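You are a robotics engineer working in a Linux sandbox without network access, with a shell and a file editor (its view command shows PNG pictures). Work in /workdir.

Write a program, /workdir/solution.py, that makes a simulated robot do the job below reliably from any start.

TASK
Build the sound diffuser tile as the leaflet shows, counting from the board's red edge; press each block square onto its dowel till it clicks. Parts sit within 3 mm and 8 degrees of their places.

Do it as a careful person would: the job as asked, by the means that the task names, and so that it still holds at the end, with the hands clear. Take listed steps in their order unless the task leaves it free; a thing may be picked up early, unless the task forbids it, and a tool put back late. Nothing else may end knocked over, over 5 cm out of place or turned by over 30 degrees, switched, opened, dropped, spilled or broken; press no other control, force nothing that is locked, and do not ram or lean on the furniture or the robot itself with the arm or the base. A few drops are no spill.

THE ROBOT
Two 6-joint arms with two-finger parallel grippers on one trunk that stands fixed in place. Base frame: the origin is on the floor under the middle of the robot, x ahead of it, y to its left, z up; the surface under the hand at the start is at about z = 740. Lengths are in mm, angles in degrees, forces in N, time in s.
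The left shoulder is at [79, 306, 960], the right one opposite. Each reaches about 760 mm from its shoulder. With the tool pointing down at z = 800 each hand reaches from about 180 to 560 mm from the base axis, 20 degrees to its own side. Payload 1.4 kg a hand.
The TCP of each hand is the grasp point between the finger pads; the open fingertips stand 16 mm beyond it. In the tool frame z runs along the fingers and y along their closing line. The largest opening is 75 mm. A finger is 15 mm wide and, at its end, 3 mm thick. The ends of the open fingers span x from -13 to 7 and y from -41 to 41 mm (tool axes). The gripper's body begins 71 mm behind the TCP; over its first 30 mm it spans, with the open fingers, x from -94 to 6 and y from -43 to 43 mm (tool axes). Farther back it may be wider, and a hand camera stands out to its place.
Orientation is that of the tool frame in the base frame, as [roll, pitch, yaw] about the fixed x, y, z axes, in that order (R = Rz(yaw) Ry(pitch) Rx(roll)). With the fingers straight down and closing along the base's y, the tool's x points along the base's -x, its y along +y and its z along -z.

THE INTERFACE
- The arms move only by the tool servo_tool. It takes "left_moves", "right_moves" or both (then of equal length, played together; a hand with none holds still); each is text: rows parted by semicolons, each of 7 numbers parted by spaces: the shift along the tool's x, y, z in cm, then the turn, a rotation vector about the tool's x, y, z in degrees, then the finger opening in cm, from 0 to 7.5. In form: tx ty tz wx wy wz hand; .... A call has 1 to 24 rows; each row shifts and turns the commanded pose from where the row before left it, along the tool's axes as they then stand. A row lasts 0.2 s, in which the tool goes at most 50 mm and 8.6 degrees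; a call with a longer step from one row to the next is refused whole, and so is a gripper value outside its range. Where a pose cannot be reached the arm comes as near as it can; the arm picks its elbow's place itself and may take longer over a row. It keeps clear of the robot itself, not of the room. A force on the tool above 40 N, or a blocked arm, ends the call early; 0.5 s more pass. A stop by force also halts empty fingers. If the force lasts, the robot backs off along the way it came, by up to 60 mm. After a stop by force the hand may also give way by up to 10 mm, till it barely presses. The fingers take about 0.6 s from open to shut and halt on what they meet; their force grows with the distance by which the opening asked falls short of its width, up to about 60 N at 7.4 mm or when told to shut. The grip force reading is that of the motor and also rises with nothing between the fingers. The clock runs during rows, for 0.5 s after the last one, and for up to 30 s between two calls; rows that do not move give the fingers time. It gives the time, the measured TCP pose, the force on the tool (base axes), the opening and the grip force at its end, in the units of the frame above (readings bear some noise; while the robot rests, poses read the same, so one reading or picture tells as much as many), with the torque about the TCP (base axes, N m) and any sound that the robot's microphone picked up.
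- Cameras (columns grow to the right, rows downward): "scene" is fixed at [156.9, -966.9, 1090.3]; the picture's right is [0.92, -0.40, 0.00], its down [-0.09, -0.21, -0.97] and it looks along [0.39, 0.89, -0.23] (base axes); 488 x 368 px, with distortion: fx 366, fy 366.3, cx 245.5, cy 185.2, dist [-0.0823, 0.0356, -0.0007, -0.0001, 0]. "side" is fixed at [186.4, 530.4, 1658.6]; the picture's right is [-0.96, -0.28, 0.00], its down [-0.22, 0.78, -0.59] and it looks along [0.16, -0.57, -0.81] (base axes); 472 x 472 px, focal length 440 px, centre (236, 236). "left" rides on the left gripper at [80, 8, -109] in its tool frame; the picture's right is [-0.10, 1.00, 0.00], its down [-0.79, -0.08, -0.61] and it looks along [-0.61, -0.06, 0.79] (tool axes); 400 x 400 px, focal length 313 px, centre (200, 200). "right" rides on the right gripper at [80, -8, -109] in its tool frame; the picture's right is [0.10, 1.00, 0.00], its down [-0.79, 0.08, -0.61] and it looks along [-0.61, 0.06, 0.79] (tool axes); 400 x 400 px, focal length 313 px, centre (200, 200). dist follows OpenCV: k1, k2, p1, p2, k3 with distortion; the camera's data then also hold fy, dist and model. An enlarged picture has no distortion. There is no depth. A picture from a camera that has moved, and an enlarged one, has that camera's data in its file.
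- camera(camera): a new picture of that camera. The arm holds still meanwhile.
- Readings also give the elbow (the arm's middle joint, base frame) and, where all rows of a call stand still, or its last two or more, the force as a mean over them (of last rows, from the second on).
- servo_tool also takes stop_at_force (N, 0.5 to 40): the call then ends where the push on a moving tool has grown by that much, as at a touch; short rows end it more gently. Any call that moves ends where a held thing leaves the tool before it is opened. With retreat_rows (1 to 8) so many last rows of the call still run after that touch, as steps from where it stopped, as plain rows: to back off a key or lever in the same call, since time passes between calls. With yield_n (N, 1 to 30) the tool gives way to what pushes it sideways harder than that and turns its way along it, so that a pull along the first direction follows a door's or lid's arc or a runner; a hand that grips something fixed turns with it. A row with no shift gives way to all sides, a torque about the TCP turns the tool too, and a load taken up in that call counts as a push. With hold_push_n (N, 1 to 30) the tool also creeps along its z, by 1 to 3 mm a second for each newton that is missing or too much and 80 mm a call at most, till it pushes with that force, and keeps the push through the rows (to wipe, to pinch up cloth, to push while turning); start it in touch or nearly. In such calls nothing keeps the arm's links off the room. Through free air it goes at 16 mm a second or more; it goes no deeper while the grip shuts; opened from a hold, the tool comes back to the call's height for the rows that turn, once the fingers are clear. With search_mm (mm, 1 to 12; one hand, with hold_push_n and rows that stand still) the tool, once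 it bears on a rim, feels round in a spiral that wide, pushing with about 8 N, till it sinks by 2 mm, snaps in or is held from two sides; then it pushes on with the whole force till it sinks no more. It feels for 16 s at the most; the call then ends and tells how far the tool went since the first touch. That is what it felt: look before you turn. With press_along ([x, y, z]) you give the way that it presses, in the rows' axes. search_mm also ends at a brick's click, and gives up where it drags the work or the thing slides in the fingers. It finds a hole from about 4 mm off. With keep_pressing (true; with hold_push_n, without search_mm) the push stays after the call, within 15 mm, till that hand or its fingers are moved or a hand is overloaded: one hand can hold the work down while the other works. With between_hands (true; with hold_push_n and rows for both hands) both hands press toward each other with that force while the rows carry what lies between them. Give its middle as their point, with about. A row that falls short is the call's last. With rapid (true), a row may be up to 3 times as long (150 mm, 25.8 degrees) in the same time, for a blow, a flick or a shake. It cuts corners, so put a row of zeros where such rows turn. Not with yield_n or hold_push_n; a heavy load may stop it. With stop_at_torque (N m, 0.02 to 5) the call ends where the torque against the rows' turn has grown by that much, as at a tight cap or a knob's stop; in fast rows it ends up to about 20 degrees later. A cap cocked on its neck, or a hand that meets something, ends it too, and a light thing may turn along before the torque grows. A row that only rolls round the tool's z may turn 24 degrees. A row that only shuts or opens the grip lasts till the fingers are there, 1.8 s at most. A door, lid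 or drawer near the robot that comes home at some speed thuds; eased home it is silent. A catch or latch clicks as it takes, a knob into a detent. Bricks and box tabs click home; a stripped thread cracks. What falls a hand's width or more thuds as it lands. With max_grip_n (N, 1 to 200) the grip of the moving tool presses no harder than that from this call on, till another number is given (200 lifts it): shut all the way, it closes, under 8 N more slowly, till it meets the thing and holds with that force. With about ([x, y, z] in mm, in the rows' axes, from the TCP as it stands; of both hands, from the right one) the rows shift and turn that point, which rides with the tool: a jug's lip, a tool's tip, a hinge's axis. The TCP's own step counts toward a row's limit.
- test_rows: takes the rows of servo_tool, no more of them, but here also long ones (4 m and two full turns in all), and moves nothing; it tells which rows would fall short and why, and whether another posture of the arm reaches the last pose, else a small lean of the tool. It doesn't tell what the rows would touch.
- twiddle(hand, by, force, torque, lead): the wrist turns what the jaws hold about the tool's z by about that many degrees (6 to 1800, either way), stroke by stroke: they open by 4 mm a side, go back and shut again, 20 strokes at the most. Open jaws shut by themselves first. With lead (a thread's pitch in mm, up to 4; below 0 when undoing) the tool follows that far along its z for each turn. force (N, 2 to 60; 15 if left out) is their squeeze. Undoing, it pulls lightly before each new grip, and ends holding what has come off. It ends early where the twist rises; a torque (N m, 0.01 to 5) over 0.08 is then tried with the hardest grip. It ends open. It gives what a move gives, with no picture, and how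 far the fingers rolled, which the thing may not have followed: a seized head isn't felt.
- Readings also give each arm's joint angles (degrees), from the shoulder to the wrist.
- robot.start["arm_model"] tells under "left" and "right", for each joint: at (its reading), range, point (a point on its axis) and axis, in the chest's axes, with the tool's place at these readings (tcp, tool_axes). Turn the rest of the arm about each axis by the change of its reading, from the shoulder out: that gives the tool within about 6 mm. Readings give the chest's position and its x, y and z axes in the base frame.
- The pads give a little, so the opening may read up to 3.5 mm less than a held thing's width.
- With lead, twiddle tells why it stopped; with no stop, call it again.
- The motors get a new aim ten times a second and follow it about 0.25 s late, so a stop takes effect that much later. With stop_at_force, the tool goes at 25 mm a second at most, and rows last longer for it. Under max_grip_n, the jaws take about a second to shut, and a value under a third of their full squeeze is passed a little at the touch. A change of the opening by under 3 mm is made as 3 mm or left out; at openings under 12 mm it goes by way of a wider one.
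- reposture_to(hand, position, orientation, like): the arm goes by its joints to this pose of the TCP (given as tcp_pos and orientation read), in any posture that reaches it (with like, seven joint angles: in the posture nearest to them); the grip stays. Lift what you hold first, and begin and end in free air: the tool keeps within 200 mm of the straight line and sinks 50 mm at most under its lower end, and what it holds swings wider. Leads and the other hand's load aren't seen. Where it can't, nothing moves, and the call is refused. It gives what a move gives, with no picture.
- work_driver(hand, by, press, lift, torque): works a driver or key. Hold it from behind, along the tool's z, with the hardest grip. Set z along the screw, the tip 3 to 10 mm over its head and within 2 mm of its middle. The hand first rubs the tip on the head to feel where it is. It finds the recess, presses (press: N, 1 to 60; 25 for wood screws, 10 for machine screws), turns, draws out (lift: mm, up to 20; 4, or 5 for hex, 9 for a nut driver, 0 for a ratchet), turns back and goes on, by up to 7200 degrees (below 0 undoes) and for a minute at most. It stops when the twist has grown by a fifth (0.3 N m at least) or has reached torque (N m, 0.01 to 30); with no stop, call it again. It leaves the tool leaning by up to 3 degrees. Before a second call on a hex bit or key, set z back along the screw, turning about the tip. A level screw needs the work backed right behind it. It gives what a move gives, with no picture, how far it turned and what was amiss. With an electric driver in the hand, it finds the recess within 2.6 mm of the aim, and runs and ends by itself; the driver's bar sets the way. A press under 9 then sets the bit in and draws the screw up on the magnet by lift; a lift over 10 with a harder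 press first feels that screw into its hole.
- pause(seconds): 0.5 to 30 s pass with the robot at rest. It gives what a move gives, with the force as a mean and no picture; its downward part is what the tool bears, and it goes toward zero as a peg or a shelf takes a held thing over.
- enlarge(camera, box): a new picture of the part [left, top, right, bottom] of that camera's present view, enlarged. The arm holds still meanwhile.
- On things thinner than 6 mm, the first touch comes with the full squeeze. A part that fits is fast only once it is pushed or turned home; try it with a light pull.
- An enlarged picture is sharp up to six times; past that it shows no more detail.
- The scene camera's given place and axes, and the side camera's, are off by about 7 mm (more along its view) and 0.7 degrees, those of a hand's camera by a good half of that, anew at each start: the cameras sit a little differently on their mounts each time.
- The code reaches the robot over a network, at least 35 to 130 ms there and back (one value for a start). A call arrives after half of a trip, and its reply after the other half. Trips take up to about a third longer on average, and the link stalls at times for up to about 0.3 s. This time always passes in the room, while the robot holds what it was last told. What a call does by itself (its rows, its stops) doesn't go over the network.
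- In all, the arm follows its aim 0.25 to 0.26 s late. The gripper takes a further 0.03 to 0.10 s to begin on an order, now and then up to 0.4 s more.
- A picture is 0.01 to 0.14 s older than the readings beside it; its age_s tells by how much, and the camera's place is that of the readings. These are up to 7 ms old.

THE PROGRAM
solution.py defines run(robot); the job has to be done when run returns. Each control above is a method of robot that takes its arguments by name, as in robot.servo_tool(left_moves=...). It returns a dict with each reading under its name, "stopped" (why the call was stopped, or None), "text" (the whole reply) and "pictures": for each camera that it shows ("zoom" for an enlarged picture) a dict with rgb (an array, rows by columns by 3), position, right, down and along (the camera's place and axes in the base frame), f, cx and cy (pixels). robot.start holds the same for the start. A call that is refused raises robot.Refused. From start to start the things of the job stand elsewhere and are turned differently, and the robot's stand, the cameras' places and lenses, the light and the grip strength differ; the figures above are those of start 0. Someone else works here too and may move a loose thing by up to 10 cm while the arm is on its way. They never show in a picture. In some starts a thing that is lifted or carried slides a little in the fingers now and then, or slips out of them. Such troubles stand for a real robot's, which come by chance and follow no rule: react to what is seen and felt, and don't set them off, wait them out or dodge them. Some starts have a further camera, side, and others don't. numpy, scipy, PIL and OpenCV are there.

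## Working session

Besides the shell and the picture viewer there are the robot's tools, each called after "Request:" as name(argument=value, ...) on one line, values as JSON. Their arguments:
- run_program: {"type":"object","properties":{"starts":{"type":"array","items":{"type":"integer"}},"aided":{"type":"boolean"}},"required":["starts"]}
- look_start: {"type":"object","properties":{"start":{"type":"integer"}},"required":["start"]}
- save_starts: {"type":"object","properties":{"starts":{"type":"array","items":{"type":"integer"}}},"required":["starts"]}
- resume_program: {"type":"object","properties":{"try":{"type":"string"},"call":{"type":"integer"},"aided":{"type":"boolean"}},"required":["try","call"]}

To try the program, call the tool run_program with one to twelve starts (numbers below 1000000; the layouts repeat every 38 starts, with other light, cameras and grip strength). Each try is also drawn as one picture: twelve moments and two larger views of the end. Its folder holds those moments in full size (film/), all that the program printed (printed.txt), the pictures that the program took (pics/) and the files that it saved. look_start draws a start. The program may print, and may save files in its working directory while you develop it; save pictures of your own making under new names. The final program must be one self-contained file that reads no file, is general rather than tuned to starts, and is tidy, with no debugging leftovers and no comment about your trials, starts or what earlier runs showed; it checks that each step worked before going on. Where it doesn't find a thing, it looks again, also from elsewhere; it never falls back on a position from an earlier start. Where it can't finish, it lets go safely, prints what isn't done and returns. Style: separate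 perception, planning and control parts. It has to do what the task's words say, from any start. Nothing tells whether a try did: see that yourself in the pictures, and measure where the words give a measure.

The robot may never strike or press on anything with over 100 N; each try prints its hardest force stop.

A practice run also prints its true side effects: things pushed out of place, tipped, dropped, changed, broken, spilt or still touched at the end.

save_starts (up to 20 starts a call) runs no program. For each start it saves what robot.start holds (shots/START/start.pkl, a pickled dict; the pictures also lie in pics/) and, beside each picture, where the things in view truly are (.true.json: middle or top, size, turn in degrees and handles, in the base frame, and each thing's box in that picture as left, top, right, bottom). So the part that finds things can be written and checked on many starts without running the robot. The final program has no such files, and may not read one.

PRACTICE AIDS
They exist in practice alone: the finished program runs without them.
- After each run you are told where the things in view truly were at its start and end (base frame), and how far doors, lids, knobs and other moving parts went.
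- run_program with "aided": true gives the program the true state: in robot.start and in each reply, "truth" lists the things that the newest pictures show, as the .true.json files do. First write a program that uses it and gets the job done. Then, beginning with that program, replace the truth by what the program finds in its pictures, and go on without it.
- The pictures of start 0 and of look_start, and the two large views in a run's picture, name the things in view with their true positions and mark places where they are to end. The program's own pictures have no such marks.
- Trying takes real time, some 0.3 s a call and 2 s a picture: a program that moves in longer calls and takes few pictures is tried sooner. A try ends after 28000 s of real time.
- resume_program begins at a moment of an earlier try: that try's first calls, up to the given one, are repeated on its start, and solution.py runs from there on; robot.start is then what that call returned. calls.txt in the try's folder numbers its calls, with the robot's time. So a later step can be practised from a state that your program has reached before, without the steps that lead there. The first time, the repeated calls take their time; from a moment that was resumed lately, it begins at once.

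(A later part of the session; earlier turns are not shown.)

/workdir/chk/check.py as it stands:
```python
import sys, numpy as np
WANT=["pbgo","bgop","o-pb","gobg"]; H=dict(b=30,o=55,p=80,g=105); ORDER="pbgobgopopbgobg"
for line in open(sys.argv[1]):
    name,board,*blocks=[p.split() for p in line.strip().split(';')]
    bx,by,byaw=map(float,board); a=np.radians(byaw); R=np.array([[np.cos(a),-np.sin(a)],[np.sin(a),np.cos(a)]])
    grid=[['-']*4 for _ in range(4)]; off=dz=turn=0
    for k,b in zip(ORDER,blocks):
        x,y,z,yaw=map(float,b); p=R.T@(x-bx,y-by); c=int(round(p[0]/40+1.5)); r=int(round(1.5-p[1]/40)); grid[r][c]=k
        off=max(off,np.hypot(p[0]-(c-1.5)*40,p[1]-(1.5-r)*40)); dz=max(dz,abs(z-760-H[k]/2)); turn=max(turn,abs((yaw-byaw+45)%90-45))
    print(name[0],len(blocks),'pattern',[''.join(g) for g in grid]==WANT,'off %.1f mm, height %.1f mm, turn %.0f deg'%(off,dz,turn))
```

View /workdir/runs/043_start910014/film.png

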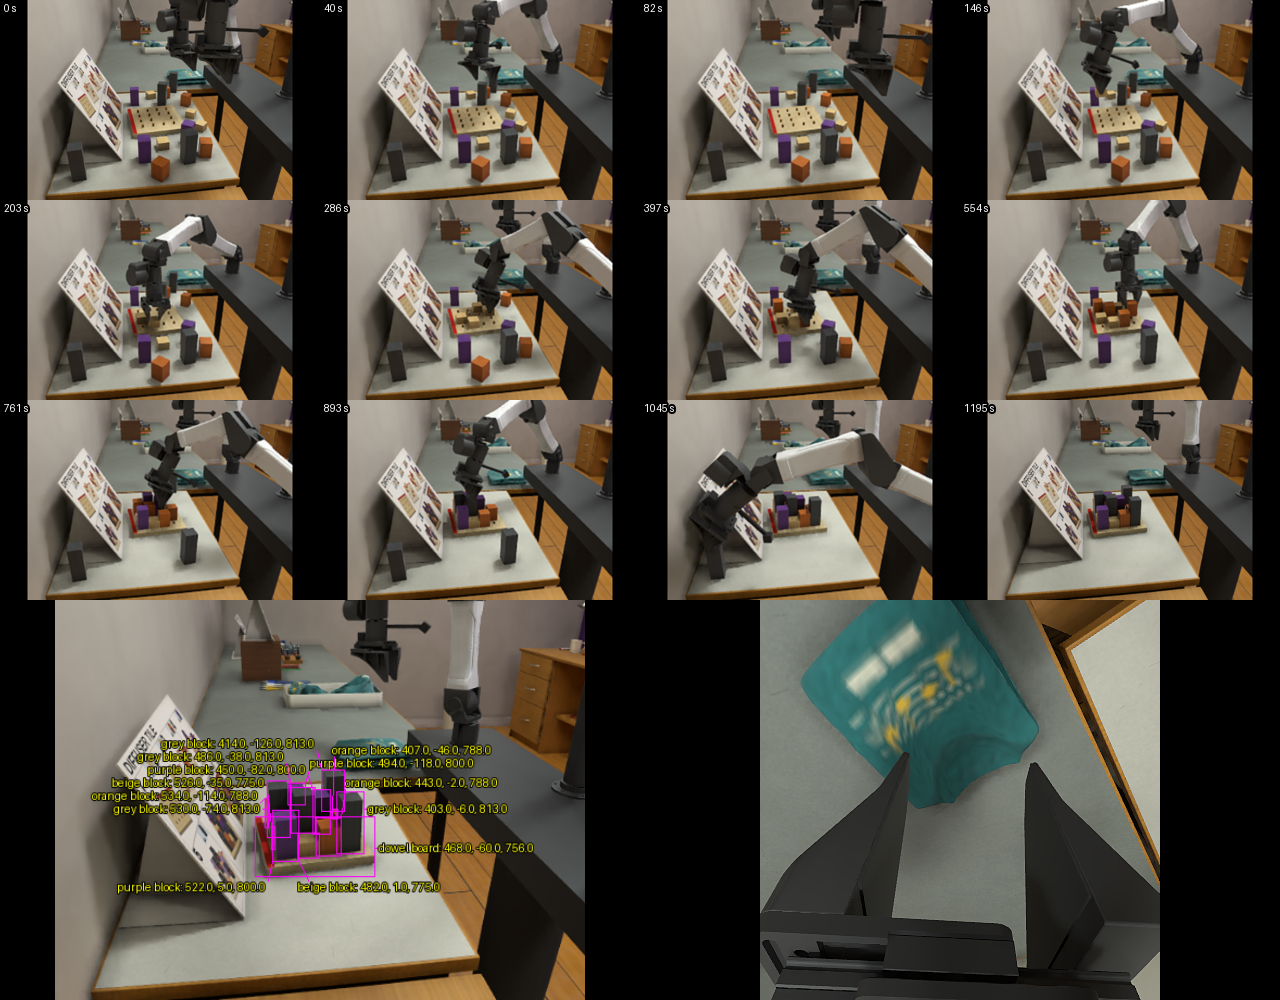

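Request:
run_program(starts=[920018,920021,920024,920025,920028,920032,920038,920041,920044,920047,920050,920053], aided=false)

```text
start 920018: the program ran to its end; ended at 1097 s after 573 calls; force stops 0; side effects: none; picture: runs/044_start920018/film.png
truly, at the start (base frame, mm): dowel board middle [497.0, -151.0, 756.0], turned -87.0 degrees; purple block middle [517.0, 137.0, 780.0], turned 21.0 degrees; beige block middle [607.0, 126.0, 755.0], turned -48.0 degrees; grey block middle [385.0, -440.0, 792.0], turned 100.0 degrees; orange block middle [763.0, -428.0, 767.0], turned -39.0 degrees; beige block middle [367.0, -326.0, 755.0], turned -92.0 degrees; grey block middle [355.0, 53.0, 792.0], turned 56.0 degrees; orange block middle [348.0, -54.0, 767.0], turned 100.0 degrees; purple block middle [453.0, -378.0, 780.0], turned -151.0 degrees; orange block middle [432.0, 34.0, 767.0], turned -122.0 degrees; purple block middle [586.0, 30.0, 780.0], turned 105.0 degrees; beige block middle [353.0, -192.0, 755.0], turned 79.0 degrees; grey block middle [575.0, -377.0, 792.0], turned -7.0 degrees; orange block middle [495.0, -297.0, 767.0], turned -114.0 degrees; beige block middle [432.0, -296.0, 755.0], turned 102.0 degrees; grey block middle [520.0, 44.0, 792.0], turned 172.0 degrees
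truly, at the end (base frame, mm): dowel board middle [497.0, -151.0, 756.0], turned -87.0 degrees; purple block middle [519.0, -210.0, 800.0], turned 3.0 degrees; beige block middle [438.0, -174.0, 775.0], turned 3.0 degrees; grey block middle [434.0, -94.0, 813.0], turned -177.0 degrees; orange block middle [436.0, -134.0, 788.0], turned -178.0 degrees; beige block middle [514.0, -91.0, 775.0], turned -87.0 degrees; grey block middle [516.0, -130.0, 813.0], turned -87.0 degrees; orange block middle [518.0, -170.0, 788.0], turned -177.0 degrees; purple block middle [554.0, -89.0, 800.0], turned -177.0 degrees; orange block middle [474.0, -92.0, 788.0], turned 92.0 degrees; purple block middle [478.0, -172.0, 800.0], turned -178.0 degrees; beige block middle [556.0, -129.0, 775.0], turned 92.0 degrees; grey block middle [558.0, -168.0, 813.0], turned 3.0 degrees; orange block middle [559.0, -208.0, 788.0], turned -178.0 degrees; beige block middle [480.0, -212.0, 775.0], turned -177.0 degrees; grey block middle [440.0, -214.0, 813.0], turned -177.0 degrees
The tile is built: every block clicked onto its dowel.

start 920021: the program ran to its end; ended at 995 s after 505 calls; force stops 0; side effects: none; picture: runs/044_start920021/film.png
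truly, at the start (base frame, mm): dowel board middle [393.0, -93.0, 756.0], turned -85.0 degrees; purple block middle [295.0, 64.0, 780.0], turned 39.0 degrees; beige block middle [524.0, 205.0, 755.0], turned 131.0 degrees; grey block middle [654.0, -381.0, 792.0], turned -168.0 degrees; orange block middle [379.0, -253.0, 767.0], turned -125.0 degrees; beige block middle [477.0, -248.0, 755.0], turned 135.0 degrees; grey block middle [460.0, 78.0, 792.0], turned -7.0 degrees; orange block middle [275.0, 173.0, 767.0], turned -132.0 degrees; purple block middle [266.0, -253.0, 780.0], turned -52.0 degrees; orange block middle [395.0, 56.0, 767.0], turned -109.0 degrees; purple block middle [351.0, 133.0, 780.0], turned 64.0 degrees; beige block middle [239.0, -130.0, 755.0], turned 91.0 degrees; grey block middle [470.0, -314.0, 792.0], turned 170.0 degrees; orange block middle [343.0, -341.0, 767.0], turned -135.0 degrees; beige block middle [243.0, -10.0, 755.0], turned -82.0 degrees; grey block middle [413.0, 232.0, 792.0], turned 45.0 degrees
truly, at the end (base frame, mm): dowel board middle [392.0, -94.0, 756.0], turned -85.0 degrees; purple block middle [417.0, -152.0, 800.0], turned 6.0 degrees; beige block middle [406.0, -32.0, 775.0], turned -175.0 degrees; grey block middle [338.0, -159.0, 813.0], turned -84.0 degrees; orange block middle [457.0, -148.0, 788.0], turned -84.0 degrees; beige block middle [334.0, -119.0, 775.0], turned -175.0 degrees; grey block middle [327.0, -40.0, 813.0], turned -86.0 degrees; orange block middle [366.0, -36.0, 788.0], turned -175.0 degrees; purple block middle [446.0, -29.0, 800.0], turned 6.0 degrees; orange block middle [330.0, -80.0, 788.0], turned -85.0 degrees; purple block middle [374.0, -116.0, 800.0], turned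 96.0 degrees; beige block middle [450.0, -68.0, 775.0], turned 96.0 degrees; grey block middle [453.0, -108.0, 813.0], turned -86.0 degrees; orange block middle [414.0, -112.0, 788.0], turned 5.0 degrees; beige block middle [378.0, -156.0, 775.0], turned -83.0 degrees; grey block middle [410.0, -72.0, 813.0], turned 5.0 degrees
Trying again: the beige block isn't where it was.
The tile is built: every block clicked onto its dowel.

start 920024: the program ran to its end; ended at 1013 s after 538 calls; force stops 0; side effects: none; picture: runs/044_start920024/film.png
truly, at the start (base frame, mm): dowel board middle [415.0, -40.0, 756.0], turned -90.0 degrees; purple block middle [434.0, 207.0, 780.0], turned 28.0 degrees; beige block middle [295.0, 272.0, 755.0], turned -150.0 degrees; grey block middle [301.0, -203.0, 792.0], turned -85.0 degrees; orange block middle [291.0, -261.0, 767.0], turned -176.0 degrees; beige block middle [425.0, -222.0, 755.0], turned -170.0 degrees; grey block middle [327.0, 181.0, 792.0], turned -172.0 degrees; orange block middle [280.0, 102.0, 767.0], turned 160.0 degrees; purple block middle [438.0, -293.0, 780.0], turned -178.0 degrees; orange block middle [354.0, 106.0, 767.0], turned 80.0 degrees; purple block middle [454.0, 112.0, 780.0], turned -62.0 degrees; beige block middle [494.0, -224.0, 755.0], turned -153.0 degrees; grey block middle [274.0, -371.0, 792.0], turned -85.0 degrees; orange block middle [353.0, -281.0, 767.0], turned 16.0 degrees; beige block middle [257.0, -50.0, 755.0], turned 1.0 degrees; grey block middle [517.0, 235.0, 792.0], turned 116.0 degrees
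truly, at the end (base frame, mm): dowel board middle [415.0, -40.0, 756.0], turned -90.0 degrees; purple block middle [395.0, -60.0, 800.0], turned -1.0 degrees; beige block middle [355.0, -60.0, 775.0], turned -90.0 degrees; grey block middle [475.0, -61.0, 813.0], turned -89.0 degrees; orange block middle [355.0, -20.0, 788.0], turned 0.0 degrees; beige block middle [394.0, -100.0, 775.0], turned 179.0 degrees; grey block middle [354.0, -100.0, 813.0], turned 89.0 degrees; orange block middle [474.0, -101.0, 788.0], turned 90.0 degrees; purple block middle [434.0, -100.0, 800.0], turned -1.0 degrees; orange block middle [395.0, 20.0, 788.0], turned -180.0 degrees; purple block middle [475.0, 19.0, 800.0], turned -90.0 degrees; beige block middle [435.0, 20.0, 775.0], turned 180.0 degrees; grey block middle [435.0, -20.0, 813.0], turned 0.0 degrees; orange block middle [435.0, -60.0, 788.0], turned 90.0 degrees; beige block middle [475.0, -21.0, 775.0], turned 0.0 degrees; grey block middle [355.0, 20.0, 813.0], turned 0.0 degrees
Trying again: the block slipped from the right hand.
The tile is built: every block clicked onto its dowel.

start 920025: the program ran to its end; ended at 967 s after 515 calls; force stops 0; side effects: none; picture: runs/044_start920025/film.png
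truly, at the start (base frame, mm): dowel board middle [473.0, 67.0, 756.0], turned -93.0 degrees; purple block middle [505.0, 284.0, 780.0], turned 137.0 degrees; beige block middle [464.0, 216.0, 755.0], turned -115.0 degrees; grey block middle [325.0, -262.0, 792.0], turned 21.0 degrees; orange block middle [343.0, -163.0, 767.0], turned 52.0 degrees; beige block middle [541.0, -170.0, 755.0], turned 107.0 degrees; grey block middle [413.0, 359.0, 792.0], turned 131.0 degrees; orange block middle [325.0, 235.0, 767.0], turned -63.0 degrees; purple block middle [420.0, -194.0, 780.0], turned -55.0 degrees; orange block middle [392.0, 252.0, 767.0], turned 99.0 degrees; purple block middle [551.0, 379.0, 780.0], turned 101.0 degrees; beige block middle [324.0, -4.0, 755.0], turned -166.0 degrees; grey block middle [634.0, -197.0, 792.0], turned 121.0 degrees; orange block middle [314.0, 110.0, 767.0], turned -44.0 degrees; beige block middle [497.0, -105.0, 755.0], turned 121.0 degrees; grey block middle [610.0, 311.0, 792.0], turned -59.0 degrees
truly, at the end (base frame, mm): dowel board middle [472.0, 67.0, 756.0], turned -93.0 degrees; purple block middle [535.0, 124.0, 800.0], turned 87.0 degrees; beige block middle [495.0, 126.0, 775.0], turned 87.0 degrees; grey block middle [410.0, 10.0, 813.0], turned -3.0 degrees; orange block middle [491.0, 46.0, 788.0], turned -3.0 degrees; beige block middle [411.0, 50.0, 775.0], turned 87.0 degrees; grey block middle [493.0, 86.0, 813.0], turned -2.0 degrees; orange block middle [413.0, 90.0, 788.0], turned -93.0 degrees; purple block middle [451.0, 48.0, 800.0], turned -3.0 degrees; orange block middle [530.0, 4.0, 788.0], turned 87.0 degrees; purple block middle [490.0, 6.0, 800.0], turned 87.0 degrees; beige block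 middle [533.0, 84.0, 775.0], turned 177.0 degrees; grey block middle [415.0, 129.0, 813.0], turned 179.0 degrees; orange block middle [455.0, 128.0, 788.0], turned 87.0 degrees; beige block middle [450.0, 8.0, 775.0], turned 178.0 degrees; grey block middle [531.0, 44.0, 813.0], turned -92.0 degrees
The tile is built: every block clicked onto its dowel.

start 920028: the program ran to its end; ended at 997 s after 514 calls; force stops 0; side effects: none; picture: runs/044_start920028/film.png
truly, at the start (base frame, mm): dowel board middle [465.0, -40.0, 756.0], turned -90.0 degrees; purple block middle [405.0, 193.0, 780.0], turned 99.0 degrees; beige block middle [427.0, 255.0, 755.0], turned -25.0 degrees; grey block middle [458.0, -316.0, 792.0], turned -124.0 degrees; orange block middle [317.0, -300.0, 767.0], turned -40.0 degrees; beige block middle [522.0, -229.0, 755.0], turned 24.0 degrees; grey block middle [330.0, 263.0, 792.0], turned -136.0 degrees; orange block middle [338.0, 179.0, 767.0], turned -50.0 degrees; purple block middle [545.0, -303.0, 780.0], turned -144.0 degrees; orange block middle [314.0, -137.0, 767.0], turned -43.0 degrees; purple block middle [320.0, -3.0, 780.0], turned 25.0 degrees; beige block middle [387.0, -306.0, 755.0], turned -4.0 degrees; grey block middle [408.0, -226.0, 792.0], turned -6.0 degrees; orange block middle [346.0, -228.0, 767.0], turned -112.0 degrees; beige block middle [408.0, 123.0, 755.0], turned 18.0 degrees; grey block middle [533.0, 192.0, 792.0], turned 142.0 degrees
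truly, at the end (base frame, mm): dowel board middle [464.0, -40.0, 756.0], turned -90.0 degrees; purple block middle [524.0, 20.0, 800.0], turned 90.0 degrees; beige block middle [484.0, 20.0, 775.0], turned 180.0 degrees; grey block middle [525.0, -60.0, 813.0], turned -180.0 degrees; orange block middle [485.0, -60.0, 788.0], turned 90.0 degrees; beige block middle [524.0, -20.0, 775.0], turned 90.0 degrees; grey block middle [404.0, 20.0, 813.0], turned -180.0 degrees; orange block middle [404.0, -20.0, 788.0], turned -90.0 degrees; purple block middle [445.0, -60.0, 800.0], turned -90.0 degrees; orange block middle [525.0, -100.0, 788.0], turned 0.0 degrees; purple block middle [485.0, -100.0, 800.0], turned 0.0 degrees; beige block middle [445.0, -100.0, 775.0], turned 0.0 degrees; grey block middle [405.0, -100.0, 813.0], turned 0.0 degrees; orange block middle [444.0, 20.0, 788.0], turned -90.0 degrees; beige block middle [405.0, -60.0, 775.0], turned 0.0 degrees; grey block middle [484.0, -20.0, 813.0], turned 90.0 degrees
Trying again: the block slipped from the left hand.
The tile is built: every block clicked onto its dowel.

start 920032: the program ran to its end; ended at 1072 s after 565 calls; force stops 0; side effects: none; picture: runs/044_start920032/film.png
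truly, at the start (base frame, mm): dowel board middle [471.0, -123.0, 756.0], turned -94.0 degrees; purple block middle [506.0, 35.0, 780.0], turned 147.0 degrees; beige block middle [360.0, 33.0, 755.0], turned 65.0 degrees; grey block middle [464.0, -386.0, 792.0], turned 90.0 degrees; orange block middle [299.0, -367.0, 767.0], turned -135.0 degrees; beige block middle [542.0, -441.0, 755.0], turned 77.0 degrees; grey block middle [337.0, 166.0, 792.0], turned 45.0 degrees; orange block middle [321.0, -82.0, 767.0], turned -154.0 degrees; purple block middle [332.0, -453.0, 780.0], turned -68.0 degrees; orange block middle [307.0, -148.0, 767.0], turned 76.0 degrees; purple block middle [528.0, 106.0, 780.0], turned 104.0 degrees; beige block middle [317.0, -259.0, 755.0], turned -83.0 degrees; grey block middle [470.0, -306.0, 792.0], turned -1.0 degrees; orange block middle [526.0, -337.0, 767.0], turned -95.0 degrees; beige block middle [408.0, 127.0, 755.0], turned 21.0 degrees; grey block middle [669.0, 134.0, 792.0], turned 34.0 degrees
truly, at the end (base frame, mm): dowel board middle [471.0, -124.0, 756.0], turned -94.0 degrees; purple block middle [535.0, -69.0, 800.0], turned 175.0 degrees; beige block middle [532.0, -109.0, 775.0], turned 85.0 degrees; grey block middle [492.0, -105.0, 813.0], turned 84.0 degrees; orange block middle [413.0, -99.0, 788.0], turned -4.0 degrees; beige block middle [496.0, -66.0, 775.0], turned -95.0 degrees; grey block middle [416.0, -59.0, 813.0], turned 85.0 degrees; orange block middle [456.0, -63.0, 788.0], turned 175.0 degrees; purple block middle [486.0, -185.0, 800.0], turned -5.0 degrees; orange block middle [526.0, -188.0, 788.0], turned 85.0 degrees; purple block middle [449.0, -142.0, 800.0], turned 174.0 degrees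; beige block middle [446.0, -182.0, 775.0], turned -5.0 degrees; grey block middle [529.0, -148.0, 813.0], turned -5.0 degrees; orange block middle [489.0, -145.0, 788.0], turned -5.0 degrees; beige block middle [410.0, -139.0, 775.0], turned -5.0 degrees; grey block middle [407.0, -179.0, 813.0], turned 85.0 degrees
The tile is built: every block clicked onto its dowel.

start 920038: the program ran to its end; ended at 1113 s after 585 calls; force stops 0; side effects: none; picture: runs/044_start920038/film.png
truly, at the start (base frame, mm): dowel board middle [521.0, -152.0, 756.0], turned -90.0 degrees; purple block middle [517.0, 86.0, 780.0], turned -47.0 degrees; beige block middle [740.0, 165.0, 755.0], turned -137.0 degrees; grey block middle [666.0, -409.0, 792.0], turned -164.0 degrees; orange block middle [556.0, -340.0, 767.0], turned -176.0 degrees; beige block middle [555.0, -434.0, 755.0], turned 48.0 degrees; grey block middle [589.0, 43.0, 792.0], turned -25.0 degrees; orange block middle [533.0, 172.0, 767.0], turned -50.0 degrees; purple block middle [372.0, -433.0, 780.0], turned -44.0 degrees; orange block middle [414.0, 144.0, 767.0], turned -69.0 degrees; purple block middle [351.0, -73.0, 780.0], turned -136.0 degrees; beige block middle [468.0, -417.0, 755.0], turned -37.0 degrees; grey block middle [385.0, -262.0, 792.0], turned -89.0 degrees; orange block middle [365.0, -143.0, 767.0], turned 77.0 degrees; beige block middle [499.0, 7.0, 755.0], turned -93.0 degrees; grey block middle [406.0, 10.0, 792.0], turned -109.0 degrees
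truly, at the end (base frame, mm): dowel board middle [520.0, -152.0, 756.0], turned -90.0 degrees; purple block middle [500.0, -172.0, 800.0], turned 179.0 degrees; beige block middle [460.0, -172.0, 775.0], turned 179.0 degrees; grey block middle [460.0, -212.0, 813.0], turned -90.0 degrees; orange block middle [540.0, -172.0, 788.0], turned -91.0 degrees; beige block middle [580.0, -133.0, 775.0], turned 89.0 degrees; grey block middle [460.0, -92.0, 813.0], turned -91.0 degrees; orange block middle [460.0, -132.0, 788.0], turned 0.0 degrees; purple block middle [540.0, -212.0, 800.0], turned -90.0 degrees; orange block middle [500.0, -92.0, 788.0], turned -91.0 degrees; purple block middle [580.0, -93.0, 800.0], turned 90.0 degrees; beige block middle [500.0, -212.0, 775.0], turned 0.0 degrees; grey block middle [540.0, -132.0, 813.0], turned -91.0 degrees; orange block middle [580.0, -213.0, 788.0], turned -1.0 degrees; beige block middle [540.0, -92.0, 775.0], turned 179.0 degrees; grey block middle [580.0, -173.0, 813.0], turned -90.0 degrees
The tile is built: every block clicked onto its dowel.

start 920041: the program ran to its end; ended at 1386 s after 698 calls; force stops 0; side effects: none; picture: runs/044_start920041/film.png
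truly, at the start (base frame, mm): dowel board middle [524.0, -5.0, 756.0], turned -86.0 degrees; purple block middle [365.0, 255.0, 780.0], turned 94.0 degrees; beige block middle [425.0, 228.0, 755.0], turned -98.0 degrees; grey block middle [368.0, -319.0, 792.0], turned -159.0 degrees; orange block middle [762.0, -205.0, 767.0], turned -13.0 degrees; beige block middle [449.0, 145.0, 755.0], turned -92.0 degrees; grey block middle [583.0, 260.0, 792.0], turned -26.0 degrees; orange block middle [441.0, 297.0, 767.0], turned 74.0 degrees; purple block middle [366.0, -91.0, 780.0], turned -104.0 degrees; orange block middle [380.0, 83.0, 767.0], turned 173.0 degrees; purple block middle [719.0, 307.0, 780.0], turned 148.0 degrees; beige block middle [446.0, -200.0, 755.0], turned 51.0 degrees; grey block middle [543.0, -219.0, 792.0], turned 110.0 degrees; orange block middle [643.0, -223.0, 767.0], turned -19.0 degrees; beige block middle [553.0, 176.0, 755.0], turned 37.0 degrees; grey block middle [376.0, 156.0, 792.0], turned -3.0 degrees
truly, at the end (base frame, mm): dowel board middle [522.0, -4.0, 756.0], turned -86.0 degrees; purple block middle [578.0, 59.0, 800.0], turned 94.0 degrees; beige block middle [538.0, 57.0, 775.0], turned -86.0 degrees; grey block middle [466.0, -68.0, 813.0], turned 3.0 degrees; orange block middle [461.0, 11.0, 788.0], turned -86.0 degrees; beige block middle [464.0, -28.0, 775.0], turned -87.0 degrees; grey block middle [541.0, 17.0, 813.0], turned -85.0 degrees; orange block middle [498.0, 54.0, 788.0], turned 94.0 degrees; purple block middle [546.0, -63.0, 800.0], turned -177.0 degrees; orange block middle [586.0, -60.0, 788.0], turned 94.0 degrees; purple block middle [503.0, -26.0, 800.0], turned -176.0 degrees; beige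 block middle [506.0, -66.0, 775.0], turned 93.0 degrees; grey block middle [458.0, 51.0, 813.0], turned -176.0 degrees; orange block middle [543.0, -23.0, 788.0], turned 4.0 degrees; beige block middle [581.0, 20.0, 775.0], turned 4.0 degrees; grey block middle [583.0, -20.0, 813.0], turned 4.0 degrees
Trying again: the orange block has slid in the fingers.
Trying again: the block slipped from the right hand.
Trying again: the left hand doesn't come to its aim.
Trying again: the grey block isn't where it was.
The tile is built: every block clicked onto its dowel.

start 920044: the program ran to its end; ended at 964 s after 504 calls; force stops 0; side effects: none; picture: runs/044_start920044/film.png
truly, at the start (base frame, mm): dowel board middle [468.0, 42.0, 756.0], turned -91.0 degrees; purple block middle [410.0, 277.0, 780.0], turned 147.0 degrees; beige block middle [529.0, 214.0, 755.0], turned 100.0 degrees; grey block middle [552.0, -286.0, 792.0], turned -120.0 degrees; orange block middle [393.0, -281.0, 767.0], turned 169.0 degrees; beige block middle [330.0, -129.0, 755.0], turned -172.0 degrees; grey block middle [524.0, 294.0, 792.0], turned 177.0 degrees; orange block middle [332.0, 228.0, 767.0], turned 105.0 degrees; purple block middle [530.0, -207.0, 780.0], turned -64.0 degrees; orange block middle [310.0, 89.0, 767.0], turned 110.0 degrees; purple block middle [312.0, 17.0, 780.0], turned 0.0 degrees; beige block middle [324.0, -65.0, 755.0], turned 77.0 degrees; grey block middle [442.0, -185.0, 792.0], turned -59.0 degrees; orange block middle [456.0, -275.0, 767.0], turned 179.0 degrees; beige block middle [327.0, 292.0, 755.0], turned -170.0 degrees; grey block middle [610.0, 329.0, 792.0], turned 127.0 degrees
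truly, at the end (base frame, mm): dowel board middle [468.0, 42.0, 756.0], turned -91.0 degrees; purple block middle [528.0, 102.0, 800.0], turned 89.0 degrees; beige block middle [488.0, 102.0, 775.0], turned -91.0 degrees; grey block middle [407.0, -17.0, 813.0], turned -91.0 degrees; orange block middle [408.0, 63.0, 788.0], turned -91.0 degrees; beige block middle [528.0, 62.0, 775.0], turned -91.0 degrees; grey block middle [488.0, 62.0, 813.0], turned 90.0 degrees; orange block middle [448.0, 103.0, 788.0], turned 89.0 degrees; purple block middle [487.0, -18.0, 800.0], turned -91.0 degrees; orange block middle [487.0, 22.0, 788.0], turned 89.0 degrees; purple block middle [447.0, 23.0, 800.0], turned -91.0 degrees; beige block middle [447.0, -17.0, 775.0], turned 89.0 degrees; grey block middle [408.0, 103.0, 813.0], turned -91.0 degrees; orange block middle [527.0, -18.0, 788.0], turned 179.0 degrees; beige block middle [407.0, 23.0, 775.0], turned -91.0 degrees; grey block middle [527.0, 22.0, 813.0], turned 89.0 degrees
The tile is built: every block clicked onto its dowel.

start 920047: the program ran to its end; ended at 930 s after 498 calls; force stops 0; side effects: none; picture: runs/044_start920047/film.png
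truly, at the start (base frame, mm): dowel board middle [420.0, -64.0, 756.0], turned -85.0 degrees; purple block middle [386.0, 244.0, 780.0], turned 87.0 degrees; beige block middle [259.0, 61.0, 755.0], turned 139.0 degrees; grey block middle [266.0, -104.0, 792.0], turned -133.0 degrees; orange block middle [387.0, -329.0, 767.0], turned 178.0 degrees; beige block middle [473.0, -218.0, 755.0], turned -33.0 degrees; grey block middle [493.0, 175.0, 792.0], turned -151.0 degrees; orange block middle [339.0, 167.0, 767.0], turned -150.0 degrees; purple block middle [267.0, -178.0, 780.0], turned 19.0 degrees; orange block middle [489.0, 269.0, 767.0], turned 48.0 degrees; purple block middle [422.0, 113.0, 780.0], turned 84.0 degrees; beige block middle [463.0, -309.0, 755.0], turned 155.0 degrees; grey block middle [383.0, -259.0, 792.0], turned -132.0 degrees; orange block middle [576.0, -320.0, 767.0], turned 172.0 degrees; beige block middle [261.0, -3.0, 755.0], turned 89.0 degrees; grey block middle [582.0, 246.0, 792.0], turned 164.0 degrees
truly, at the end (base frame, mm): dowel board middle [420.0, -64.0, 756.0], turned -85.0 degrees; purple block middle [401.0, -86.0, 800.0], turned -174.0 degrees; beige block middle [434.0, -3.0, 775.0], turned -175.0 degrees; grey block middle [438.0, -42.0, 813.0], turned -85.0 degrees; orange block middle [485.0, -118.0, 788.0], turned 5.0 degrees; beige block middle [477.0, -39.0, 775.0], turned 5.0 degrees; grey block middle [354.0, -10.0, 813.0], turned -175.0 degrees; orange block middle [394.0, -6.0, 788.0], turned -85.0 degrees; purple block middle [445.0, -122.0, 800.0], turned 95.0 degrees; orange block middle [358.0, -50.0, 788.0], turned -85.0 degrees; purple block middle [474.0, 1.0, 800.0], turned -174.0 degrees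; beige block middle [405.0, -126.0, 775.0], turned 95.0 degrees; grey block middle [481.0, -78.0, 813.0], turned -174.0 degrees; orange block middle [441.0, -82.0, 788.0], turned -85.0 degrees; beige block middle [362.0, -90.0, 775.0], turned 95.0 degrees; grey block middle [365.0, -130.0, 813.0], turned 94.0 degrees
The tile is built: every block clicked onto its dowel.

start 920050: the program ran to its end; ended at 1037 s after 517 calls; force stops 0; side effects: none; picture: runs/044_start920050/film.png
truly, at the start (base frame, mm): dowel board middle [456.0, -85.0, 756.0], turned -95.0 degrees; purple block middle [427.0, 142.0, 780.0], turned 156.0 degrees; beige block middle [300.0, -18.0, 755.0], turned 125.0 degrees; grey block middle [362.0, -307.0, 792.0], turned -59.0 degrees; orange block middle [664.0, -359.0, 767.0], turned 74.0 degrees; beige block middle [508.0, -348.0, 755.0], turned -68.0 degrees; grey block middle [532.0, 74.0, 792.0], turned -120.0 degrees; orange block middle [343.0, 119.0, 767.0], turned -93.0 degrees; purple block middle [302.0, -160.0, 780.0], turned -74.0 degrees; orange block middle [704.0, 184.0, 767.0], turned -127.0 degrees; purple block middle [434.0, 66.0, 780.0], turned -104.0 degrees; beige block middle [335.0, -229.0, 755.0], turned -83.0 degrees; grey block middle [526.0, -267.0, 792.0], turned 134.0 degrees; orange block middle [441.0, -249.0, 767.0], turned -118.0 degrees; beige block middle [503.0, 158.0, 755.0], turned 126.0 degrees; grey block middle [334.0, 177.0, 792.0], turned 167.0 degrees
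truly, at the end (base frame, mm): dowel board middle [455.0, -85.0, 756.0], turned -95.0 degrees; purple block middle [520.0, -31.0, 800.0], turned 175.0 degrees; beige block middle [480.0, -27.0, 775.0], turned 175.0 degrees; grey block middle [513.0, -110.0, 813.0], turned -6.0 degrees; orange block middle [397.0, -61.0, 788.0], turned 175.0 degrees; beige block middle [516.0, -70.0, 775.0], turned 85.0 degrees; grey block middle [400.0, -21.0, 813.0], turned 174.0 degrees; orange block middle [440.0, -24.0, 788.0], turned -5.0 degrees; purple block middle [470.0, -147.0, 800.0], turned -6.0 degrees; orange block middle [473.0, -107.0, 788.0], turned -95.0 degrees; purple block middle [433.0, -104.0, 800.0], turned -96.0 degrees; beige block middle [430.0, -144.0, 775.0], turned 85.0 degrees; grey block middle [477.0, -67.0, 813.0], turned 175.0 degrees; orange block middle [510.0, -150.0, 788.0], turned -5.0 degrees; beige block middle [394.0, -100.0, 775.0], turned 85.0 degrees; grey block middle [390.0, -140.0, 813.0], turned 175.0 degrees
The tile is built: every block clicked onto its dowel.

start 920053: the program ran to its end; ended at 1168 s after 592 calls; force stops 0; side effects: none; picture: runs/044_start920053/film.png
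truly, at the start (base frame, mm): dowel board middle [376.0, -43.0, 756.0], turned -88.0 degrees; purple block middle [441.0, 197.0, 780.0], turned -166.0 degrees; beige block middle [206.0, 185.0, 755.0], turned -74.0 degrees; grey block middle [551.0, -216.0, 792.0], turned -60.0 degrees; orange block middle [221.0, -280.0, 767.0], turned 80.0 degrees; beige block middle [413.0, -331.0, 755.0], turned 47.0 degrees; grey block middle [316.0, 101.0, 792.0], turned -99.0 degrees; orange block middle [237.0, 246.0, 767.0], turned 104.0 degrees; purple block middle [243.0, -213.0, 780.0], turned -41.0 degrees; orange block middle [297.0, 171.0, 767.0], turned 148.0 degrees; purple block middle [429.0, 111.0, 780.0], turned 17.0 degrees; beige block middle [301.0, -324.0, 755.0], turned 98.0 degrees; grey block middle [483.0, -310.0, 792.0], turned 49.0 degrees; orange block middle [195.0, 80.0, 767.0], turned -8.0 degrees; beige block middle [423.0, -219.0, 755.0], turned 99.0 degrees; grey block middle [316.0, 267.0, 792.0], turned -168.0 degrees
truly, at the end (base frame, mm): dowel board middle [376.0, -43.0, 756.0], turned -88.0 degrees; purple block middle [433.0, 19.0, 800.0], turned 93.0 degrees; beige block middle [317.0, -66.0, 775.0], turned -88.0 degrees; grey block middle [318.0, -106.0, 813.0], turned 3.0 degrees; orange block middle [315.0, -26.0, 788.0], turned 91.0 degrees; beige block middle [358.0, -104.0, 775.0], turned 94.0 degrees; grey block middle [313.0, 14.0, 813.0], turned -178.0 degrees; orange block middle [438.0, -101.0, 788.0], turned -87.0 degrees; purple block middle [398.0, -102.0, 800.0], turned 2.0 degrees; orange block middle [397.0, -62.0, 788.0], turned -178.0 degrees; purple block middle [357.0, -64.0, 800.0], turned 2.0 degrees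; beige block middle [393.0, 18.0, 775.0], turned 92.0 degrees; grey block middle [437.0, -61.0, 813.0], turned 92.0 degrees; orange block middle [353.0, 16.0, 788.0], turned 3.0 degrees; beige block middle [435.0, -21.0, 775.0], turned -178.0 degrees; grey block middle [395.0, -22.0, 813.0], turned -89.0 degrees
The tile is built: every block clicked onto its dowel.
```

```bash
cd /workdir/chk && cat > 044.txt <<'E'
920018;497 -151 -87;519 -210 800 3;438 -174 775 3;434 -94 813 -177;436 -134 788 -178;514 -91 775 -87;516 -130 813 -87;518 -170 788 -177;554 -89 800 -177;474 -92 788 92;478 -172 800 -178;556 -129 775 92;558 -168 813 3;559 -208 788 -178;480 -212 775 -177;440 -214 813 -177
920021;392 -94 -85;417 -152 800 6;406 -32 775 -175;338 -159 813 -84;457 -148 788 -84;334 -119 775 -175;327 -40 813 -86;366 -36 788 -175;446 -29 800 6;330 -80 788 -85;374 -116 800 96;450 -68 775 96;453 -108 813 -86;414 -112 788 5;378 -156 775 -83;410 -72 813 5
920024;415 -40 -90;395 -60 800 -1;355 -60 775 -90;475 -61 813 -89;355 -20 788 0;394 -100 775 179;354 -100 813 89;474 -101 788 90;434 -100 800 -1;395 20 788 -180;475 19 800 -90;435 20 775 180;435 -20 813 0;435 -60 788 90;475 -21 775 0;355 20 813 0
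920025;472 67 -93;535 124 800 87;495 126 775 87;410 10 813 -3;491 46 788 -3;411 50 775 87;493 86 813 -2;413 90 788 -93;451 48 800 -3;530 4 788 87;490 6 800 87;533 84 775 177;415 129 813 179;455 128 788 87;450 8 775 178;531 44 813 -92
920028;464 -40 -90;524 20 800 90;484 20 775 180;525 -60 813 -180;485 -60 788 90;524 -20 775 90;404 20 813 -180;404 -20 788 -90;445 -60 800 -90;525 -100 788 0;485 -100 800 0;445 -100 775 0;405 -100 813 0;444 20 788 -90;405 -60 775 0;484 -20 813 90
920032;471 -124 -94;535 -69 800 175;532 -109 775 85;492 -105 813 84;413 -99 788 -4;496 -66 775 -95;416 -59 813 85;456 -63 788 175;486 -185 800 -5;526 -188 788 85;449 -142 800 174;446 -182 775 -5;529 -148 813 -5;489 -145 788 -5;410 -139 775 -5;407 -179 813 85
920038;520 -152 -90;500 -172 800 179;460 -172 775 179;460 -212 813 -90;540 -172 788 -91;580 -133 775 89;460 -92 813 -91;460 -132 788 0;540 -212 800 -90;500 -92 788 -91;580 -93 800 90;500 -212 775 0;540 -132 813 -91;580 -213 788 -1;540 -92 775 179;580 -173 813 -90
920041;522 -4 -86;578 59 800 94;538 57 775 -86;466 -68 813 3;461 11 788 -86;464 -28 775 -87;541 17 813 -85;498 54 788 94;546 -63 800 -177;586 -60 788 94;503 -26 800 -176;506 -66 775 93;458 51 813 -176;543 -23 788 4;581 20 775 4;583 -20 813 4
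920044;468 42 -91;528 102 800 89;488 102 775 -91;407 -17 813 -91;408 63 788 -91;528 62 775 -91;488 62 813 90;448 103 788 89;487 -18 800 -91;487 22 788 89;447 23 800 -91;447 -17 775 89;408 103 813 -91;527 -18 788 179;407 23 775 -91;527 22 813 89
920047;420 -64 -85;401 -86 800 -174;434 -3 775 -175;438 -42 813 -85;485 -118 788 5;477 -39 775 5;354 -10 813 -175;394 -6 788 -85;445 -122 800 95;358 -50 788 -85;474 1 800 -174;405 -126 775 95;481 -78 813 -174;441 -82 788 -85;362 -90 775 95;365 -130 813 94
920050;455 -85 -95;520 -31 800 175;480 -27 775 175;513 -110 813 -6;397 -61 788 175;516 -70 775 85;400 -21 813 174;440 -24 788 -5;470 -147 800 -6;473 -107 788 -95;433 -104 800 -96;430 -144 775 85;477 -67 813 175;510 -150 788 -5;394 -100 775 85;390 -140 813 175
920053;376 -43 -88;433 19 800 93;317 -66 775 -88;318 -106 813 3;315 -26 788 91;358 -104 775 94;313 14 813 -178;438 -101 788 -87;398 -102 800 2;397 -62 788 -178;357 -64 800 2;393 18 775 92;437 -61 813 92;353 16 788 3;435 -21 775 -178;395 -22 813 -89
E
python3 check.py 044.txt; cd ..; grep -H "Trying\|Not fin\|While" runs/04[234]_*/printed.txt | sed 's#runs/##; s#/printed.txt##' | cut -c1-110; cmp solution.py runs/044_start920053/solution.py && cmp solution.py dev/final_v2.py && echo same; grep -nE "DEV|truth|pickle|import os|[^._a-z]open\(|[^._a-z]log\(|dump" solution.py
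```

```text
920018 15 pattern True off 1.1 mm, height 0.5 mm, turn 1 deg
920021 15 pattern True off 0.9 mm, height 0.5 mm, turn 2 deg
920024 15 pattern True off 1.4 mm, height 0.5 mm, turn 1 deg
920025 15 pattern True off 1.2 mm, height 0.5 mm, turn 2 deg
920028 15 pattern True off 1.0 mm, height 0.5 mm, turn 0 deg
920032 15 pattern True off 1.2 mm, height 0.5 mm, turn 2 deg
920038 15 pattern True off 1.0 mm, height 0.5 mm, turn 1 deg
920041 15 pattern True off 1.1 mm, height 0.5 mm, turn 1 deg
920044 15 pattern True off 1.5 mm, height 0.5 mm, turn 1 deg
920047 15 pattern True off 1.1 mm, height 0.5 mm, turn 1 deg
920050 15 pattern True off 1.2 mm, height 0.5 mm, turn 1 deg
920053 15 pattern True off 1.3 mm, height 0.5 mm, turn 2 deg
042_start900004:Trying again: the orange block isn't where it was.
042_start900010:Trying again: the orange block isn't where it was.
042_start900022:Trying again: the beige block isn't where it was.
042_start900025:Trying again: the beige block isn't where it was.
042_start900025:Trying again: the block slipped from the right hand.
042_start900025:Not finished: no purple block can be brought to the board. Without a block, counting from the 
043_start910014:Trying again: the block slipped from the right hand.
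043_start910014:Trying again: the block slipped from the left hand.
043_start910014:Trying again: the grey block isn't seen clearly under the fingers.
043_start910023:Trying again: the orange block isn't where it was.
044_start920021:Trying again: the beige block isn't where it was.
044_start920024:Trying again: the block slipped from the right hand.
044_start920028:Trying again: the block slipped from the left hand.
044_start920041:Trying again: the orange block has slid in the fingers.
044_start920041:Trying again: the block slipped from the right hand.
044_start920041:Trying again: the left hand doesn't come to its aim.
044_start920041:Trying again: the grey block isn't where it was.
same
1924:    def open(self, opening, aim):
```

View /workdir/runs/044_start920041/film.png

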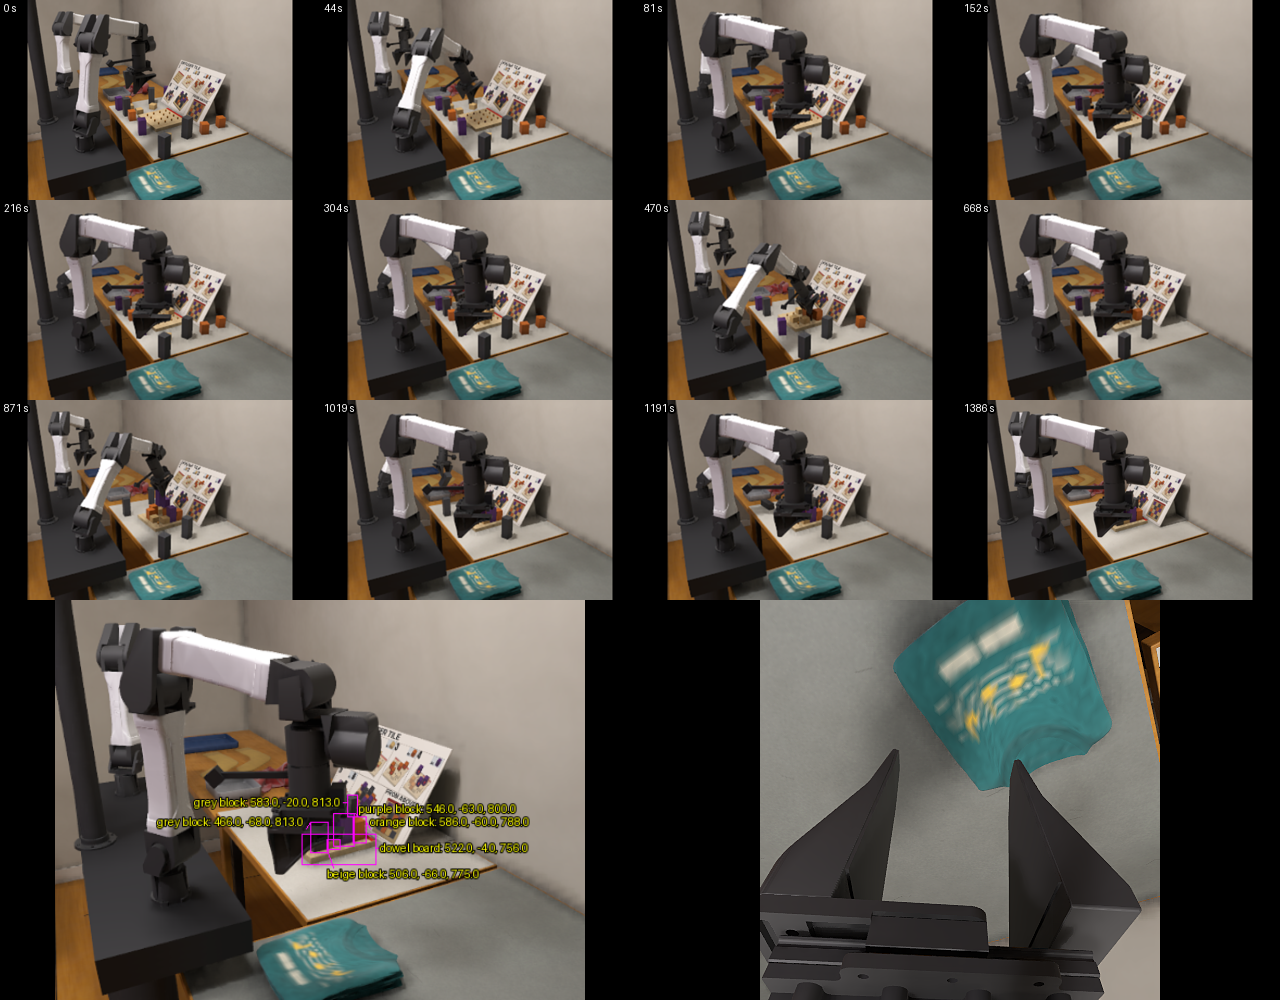

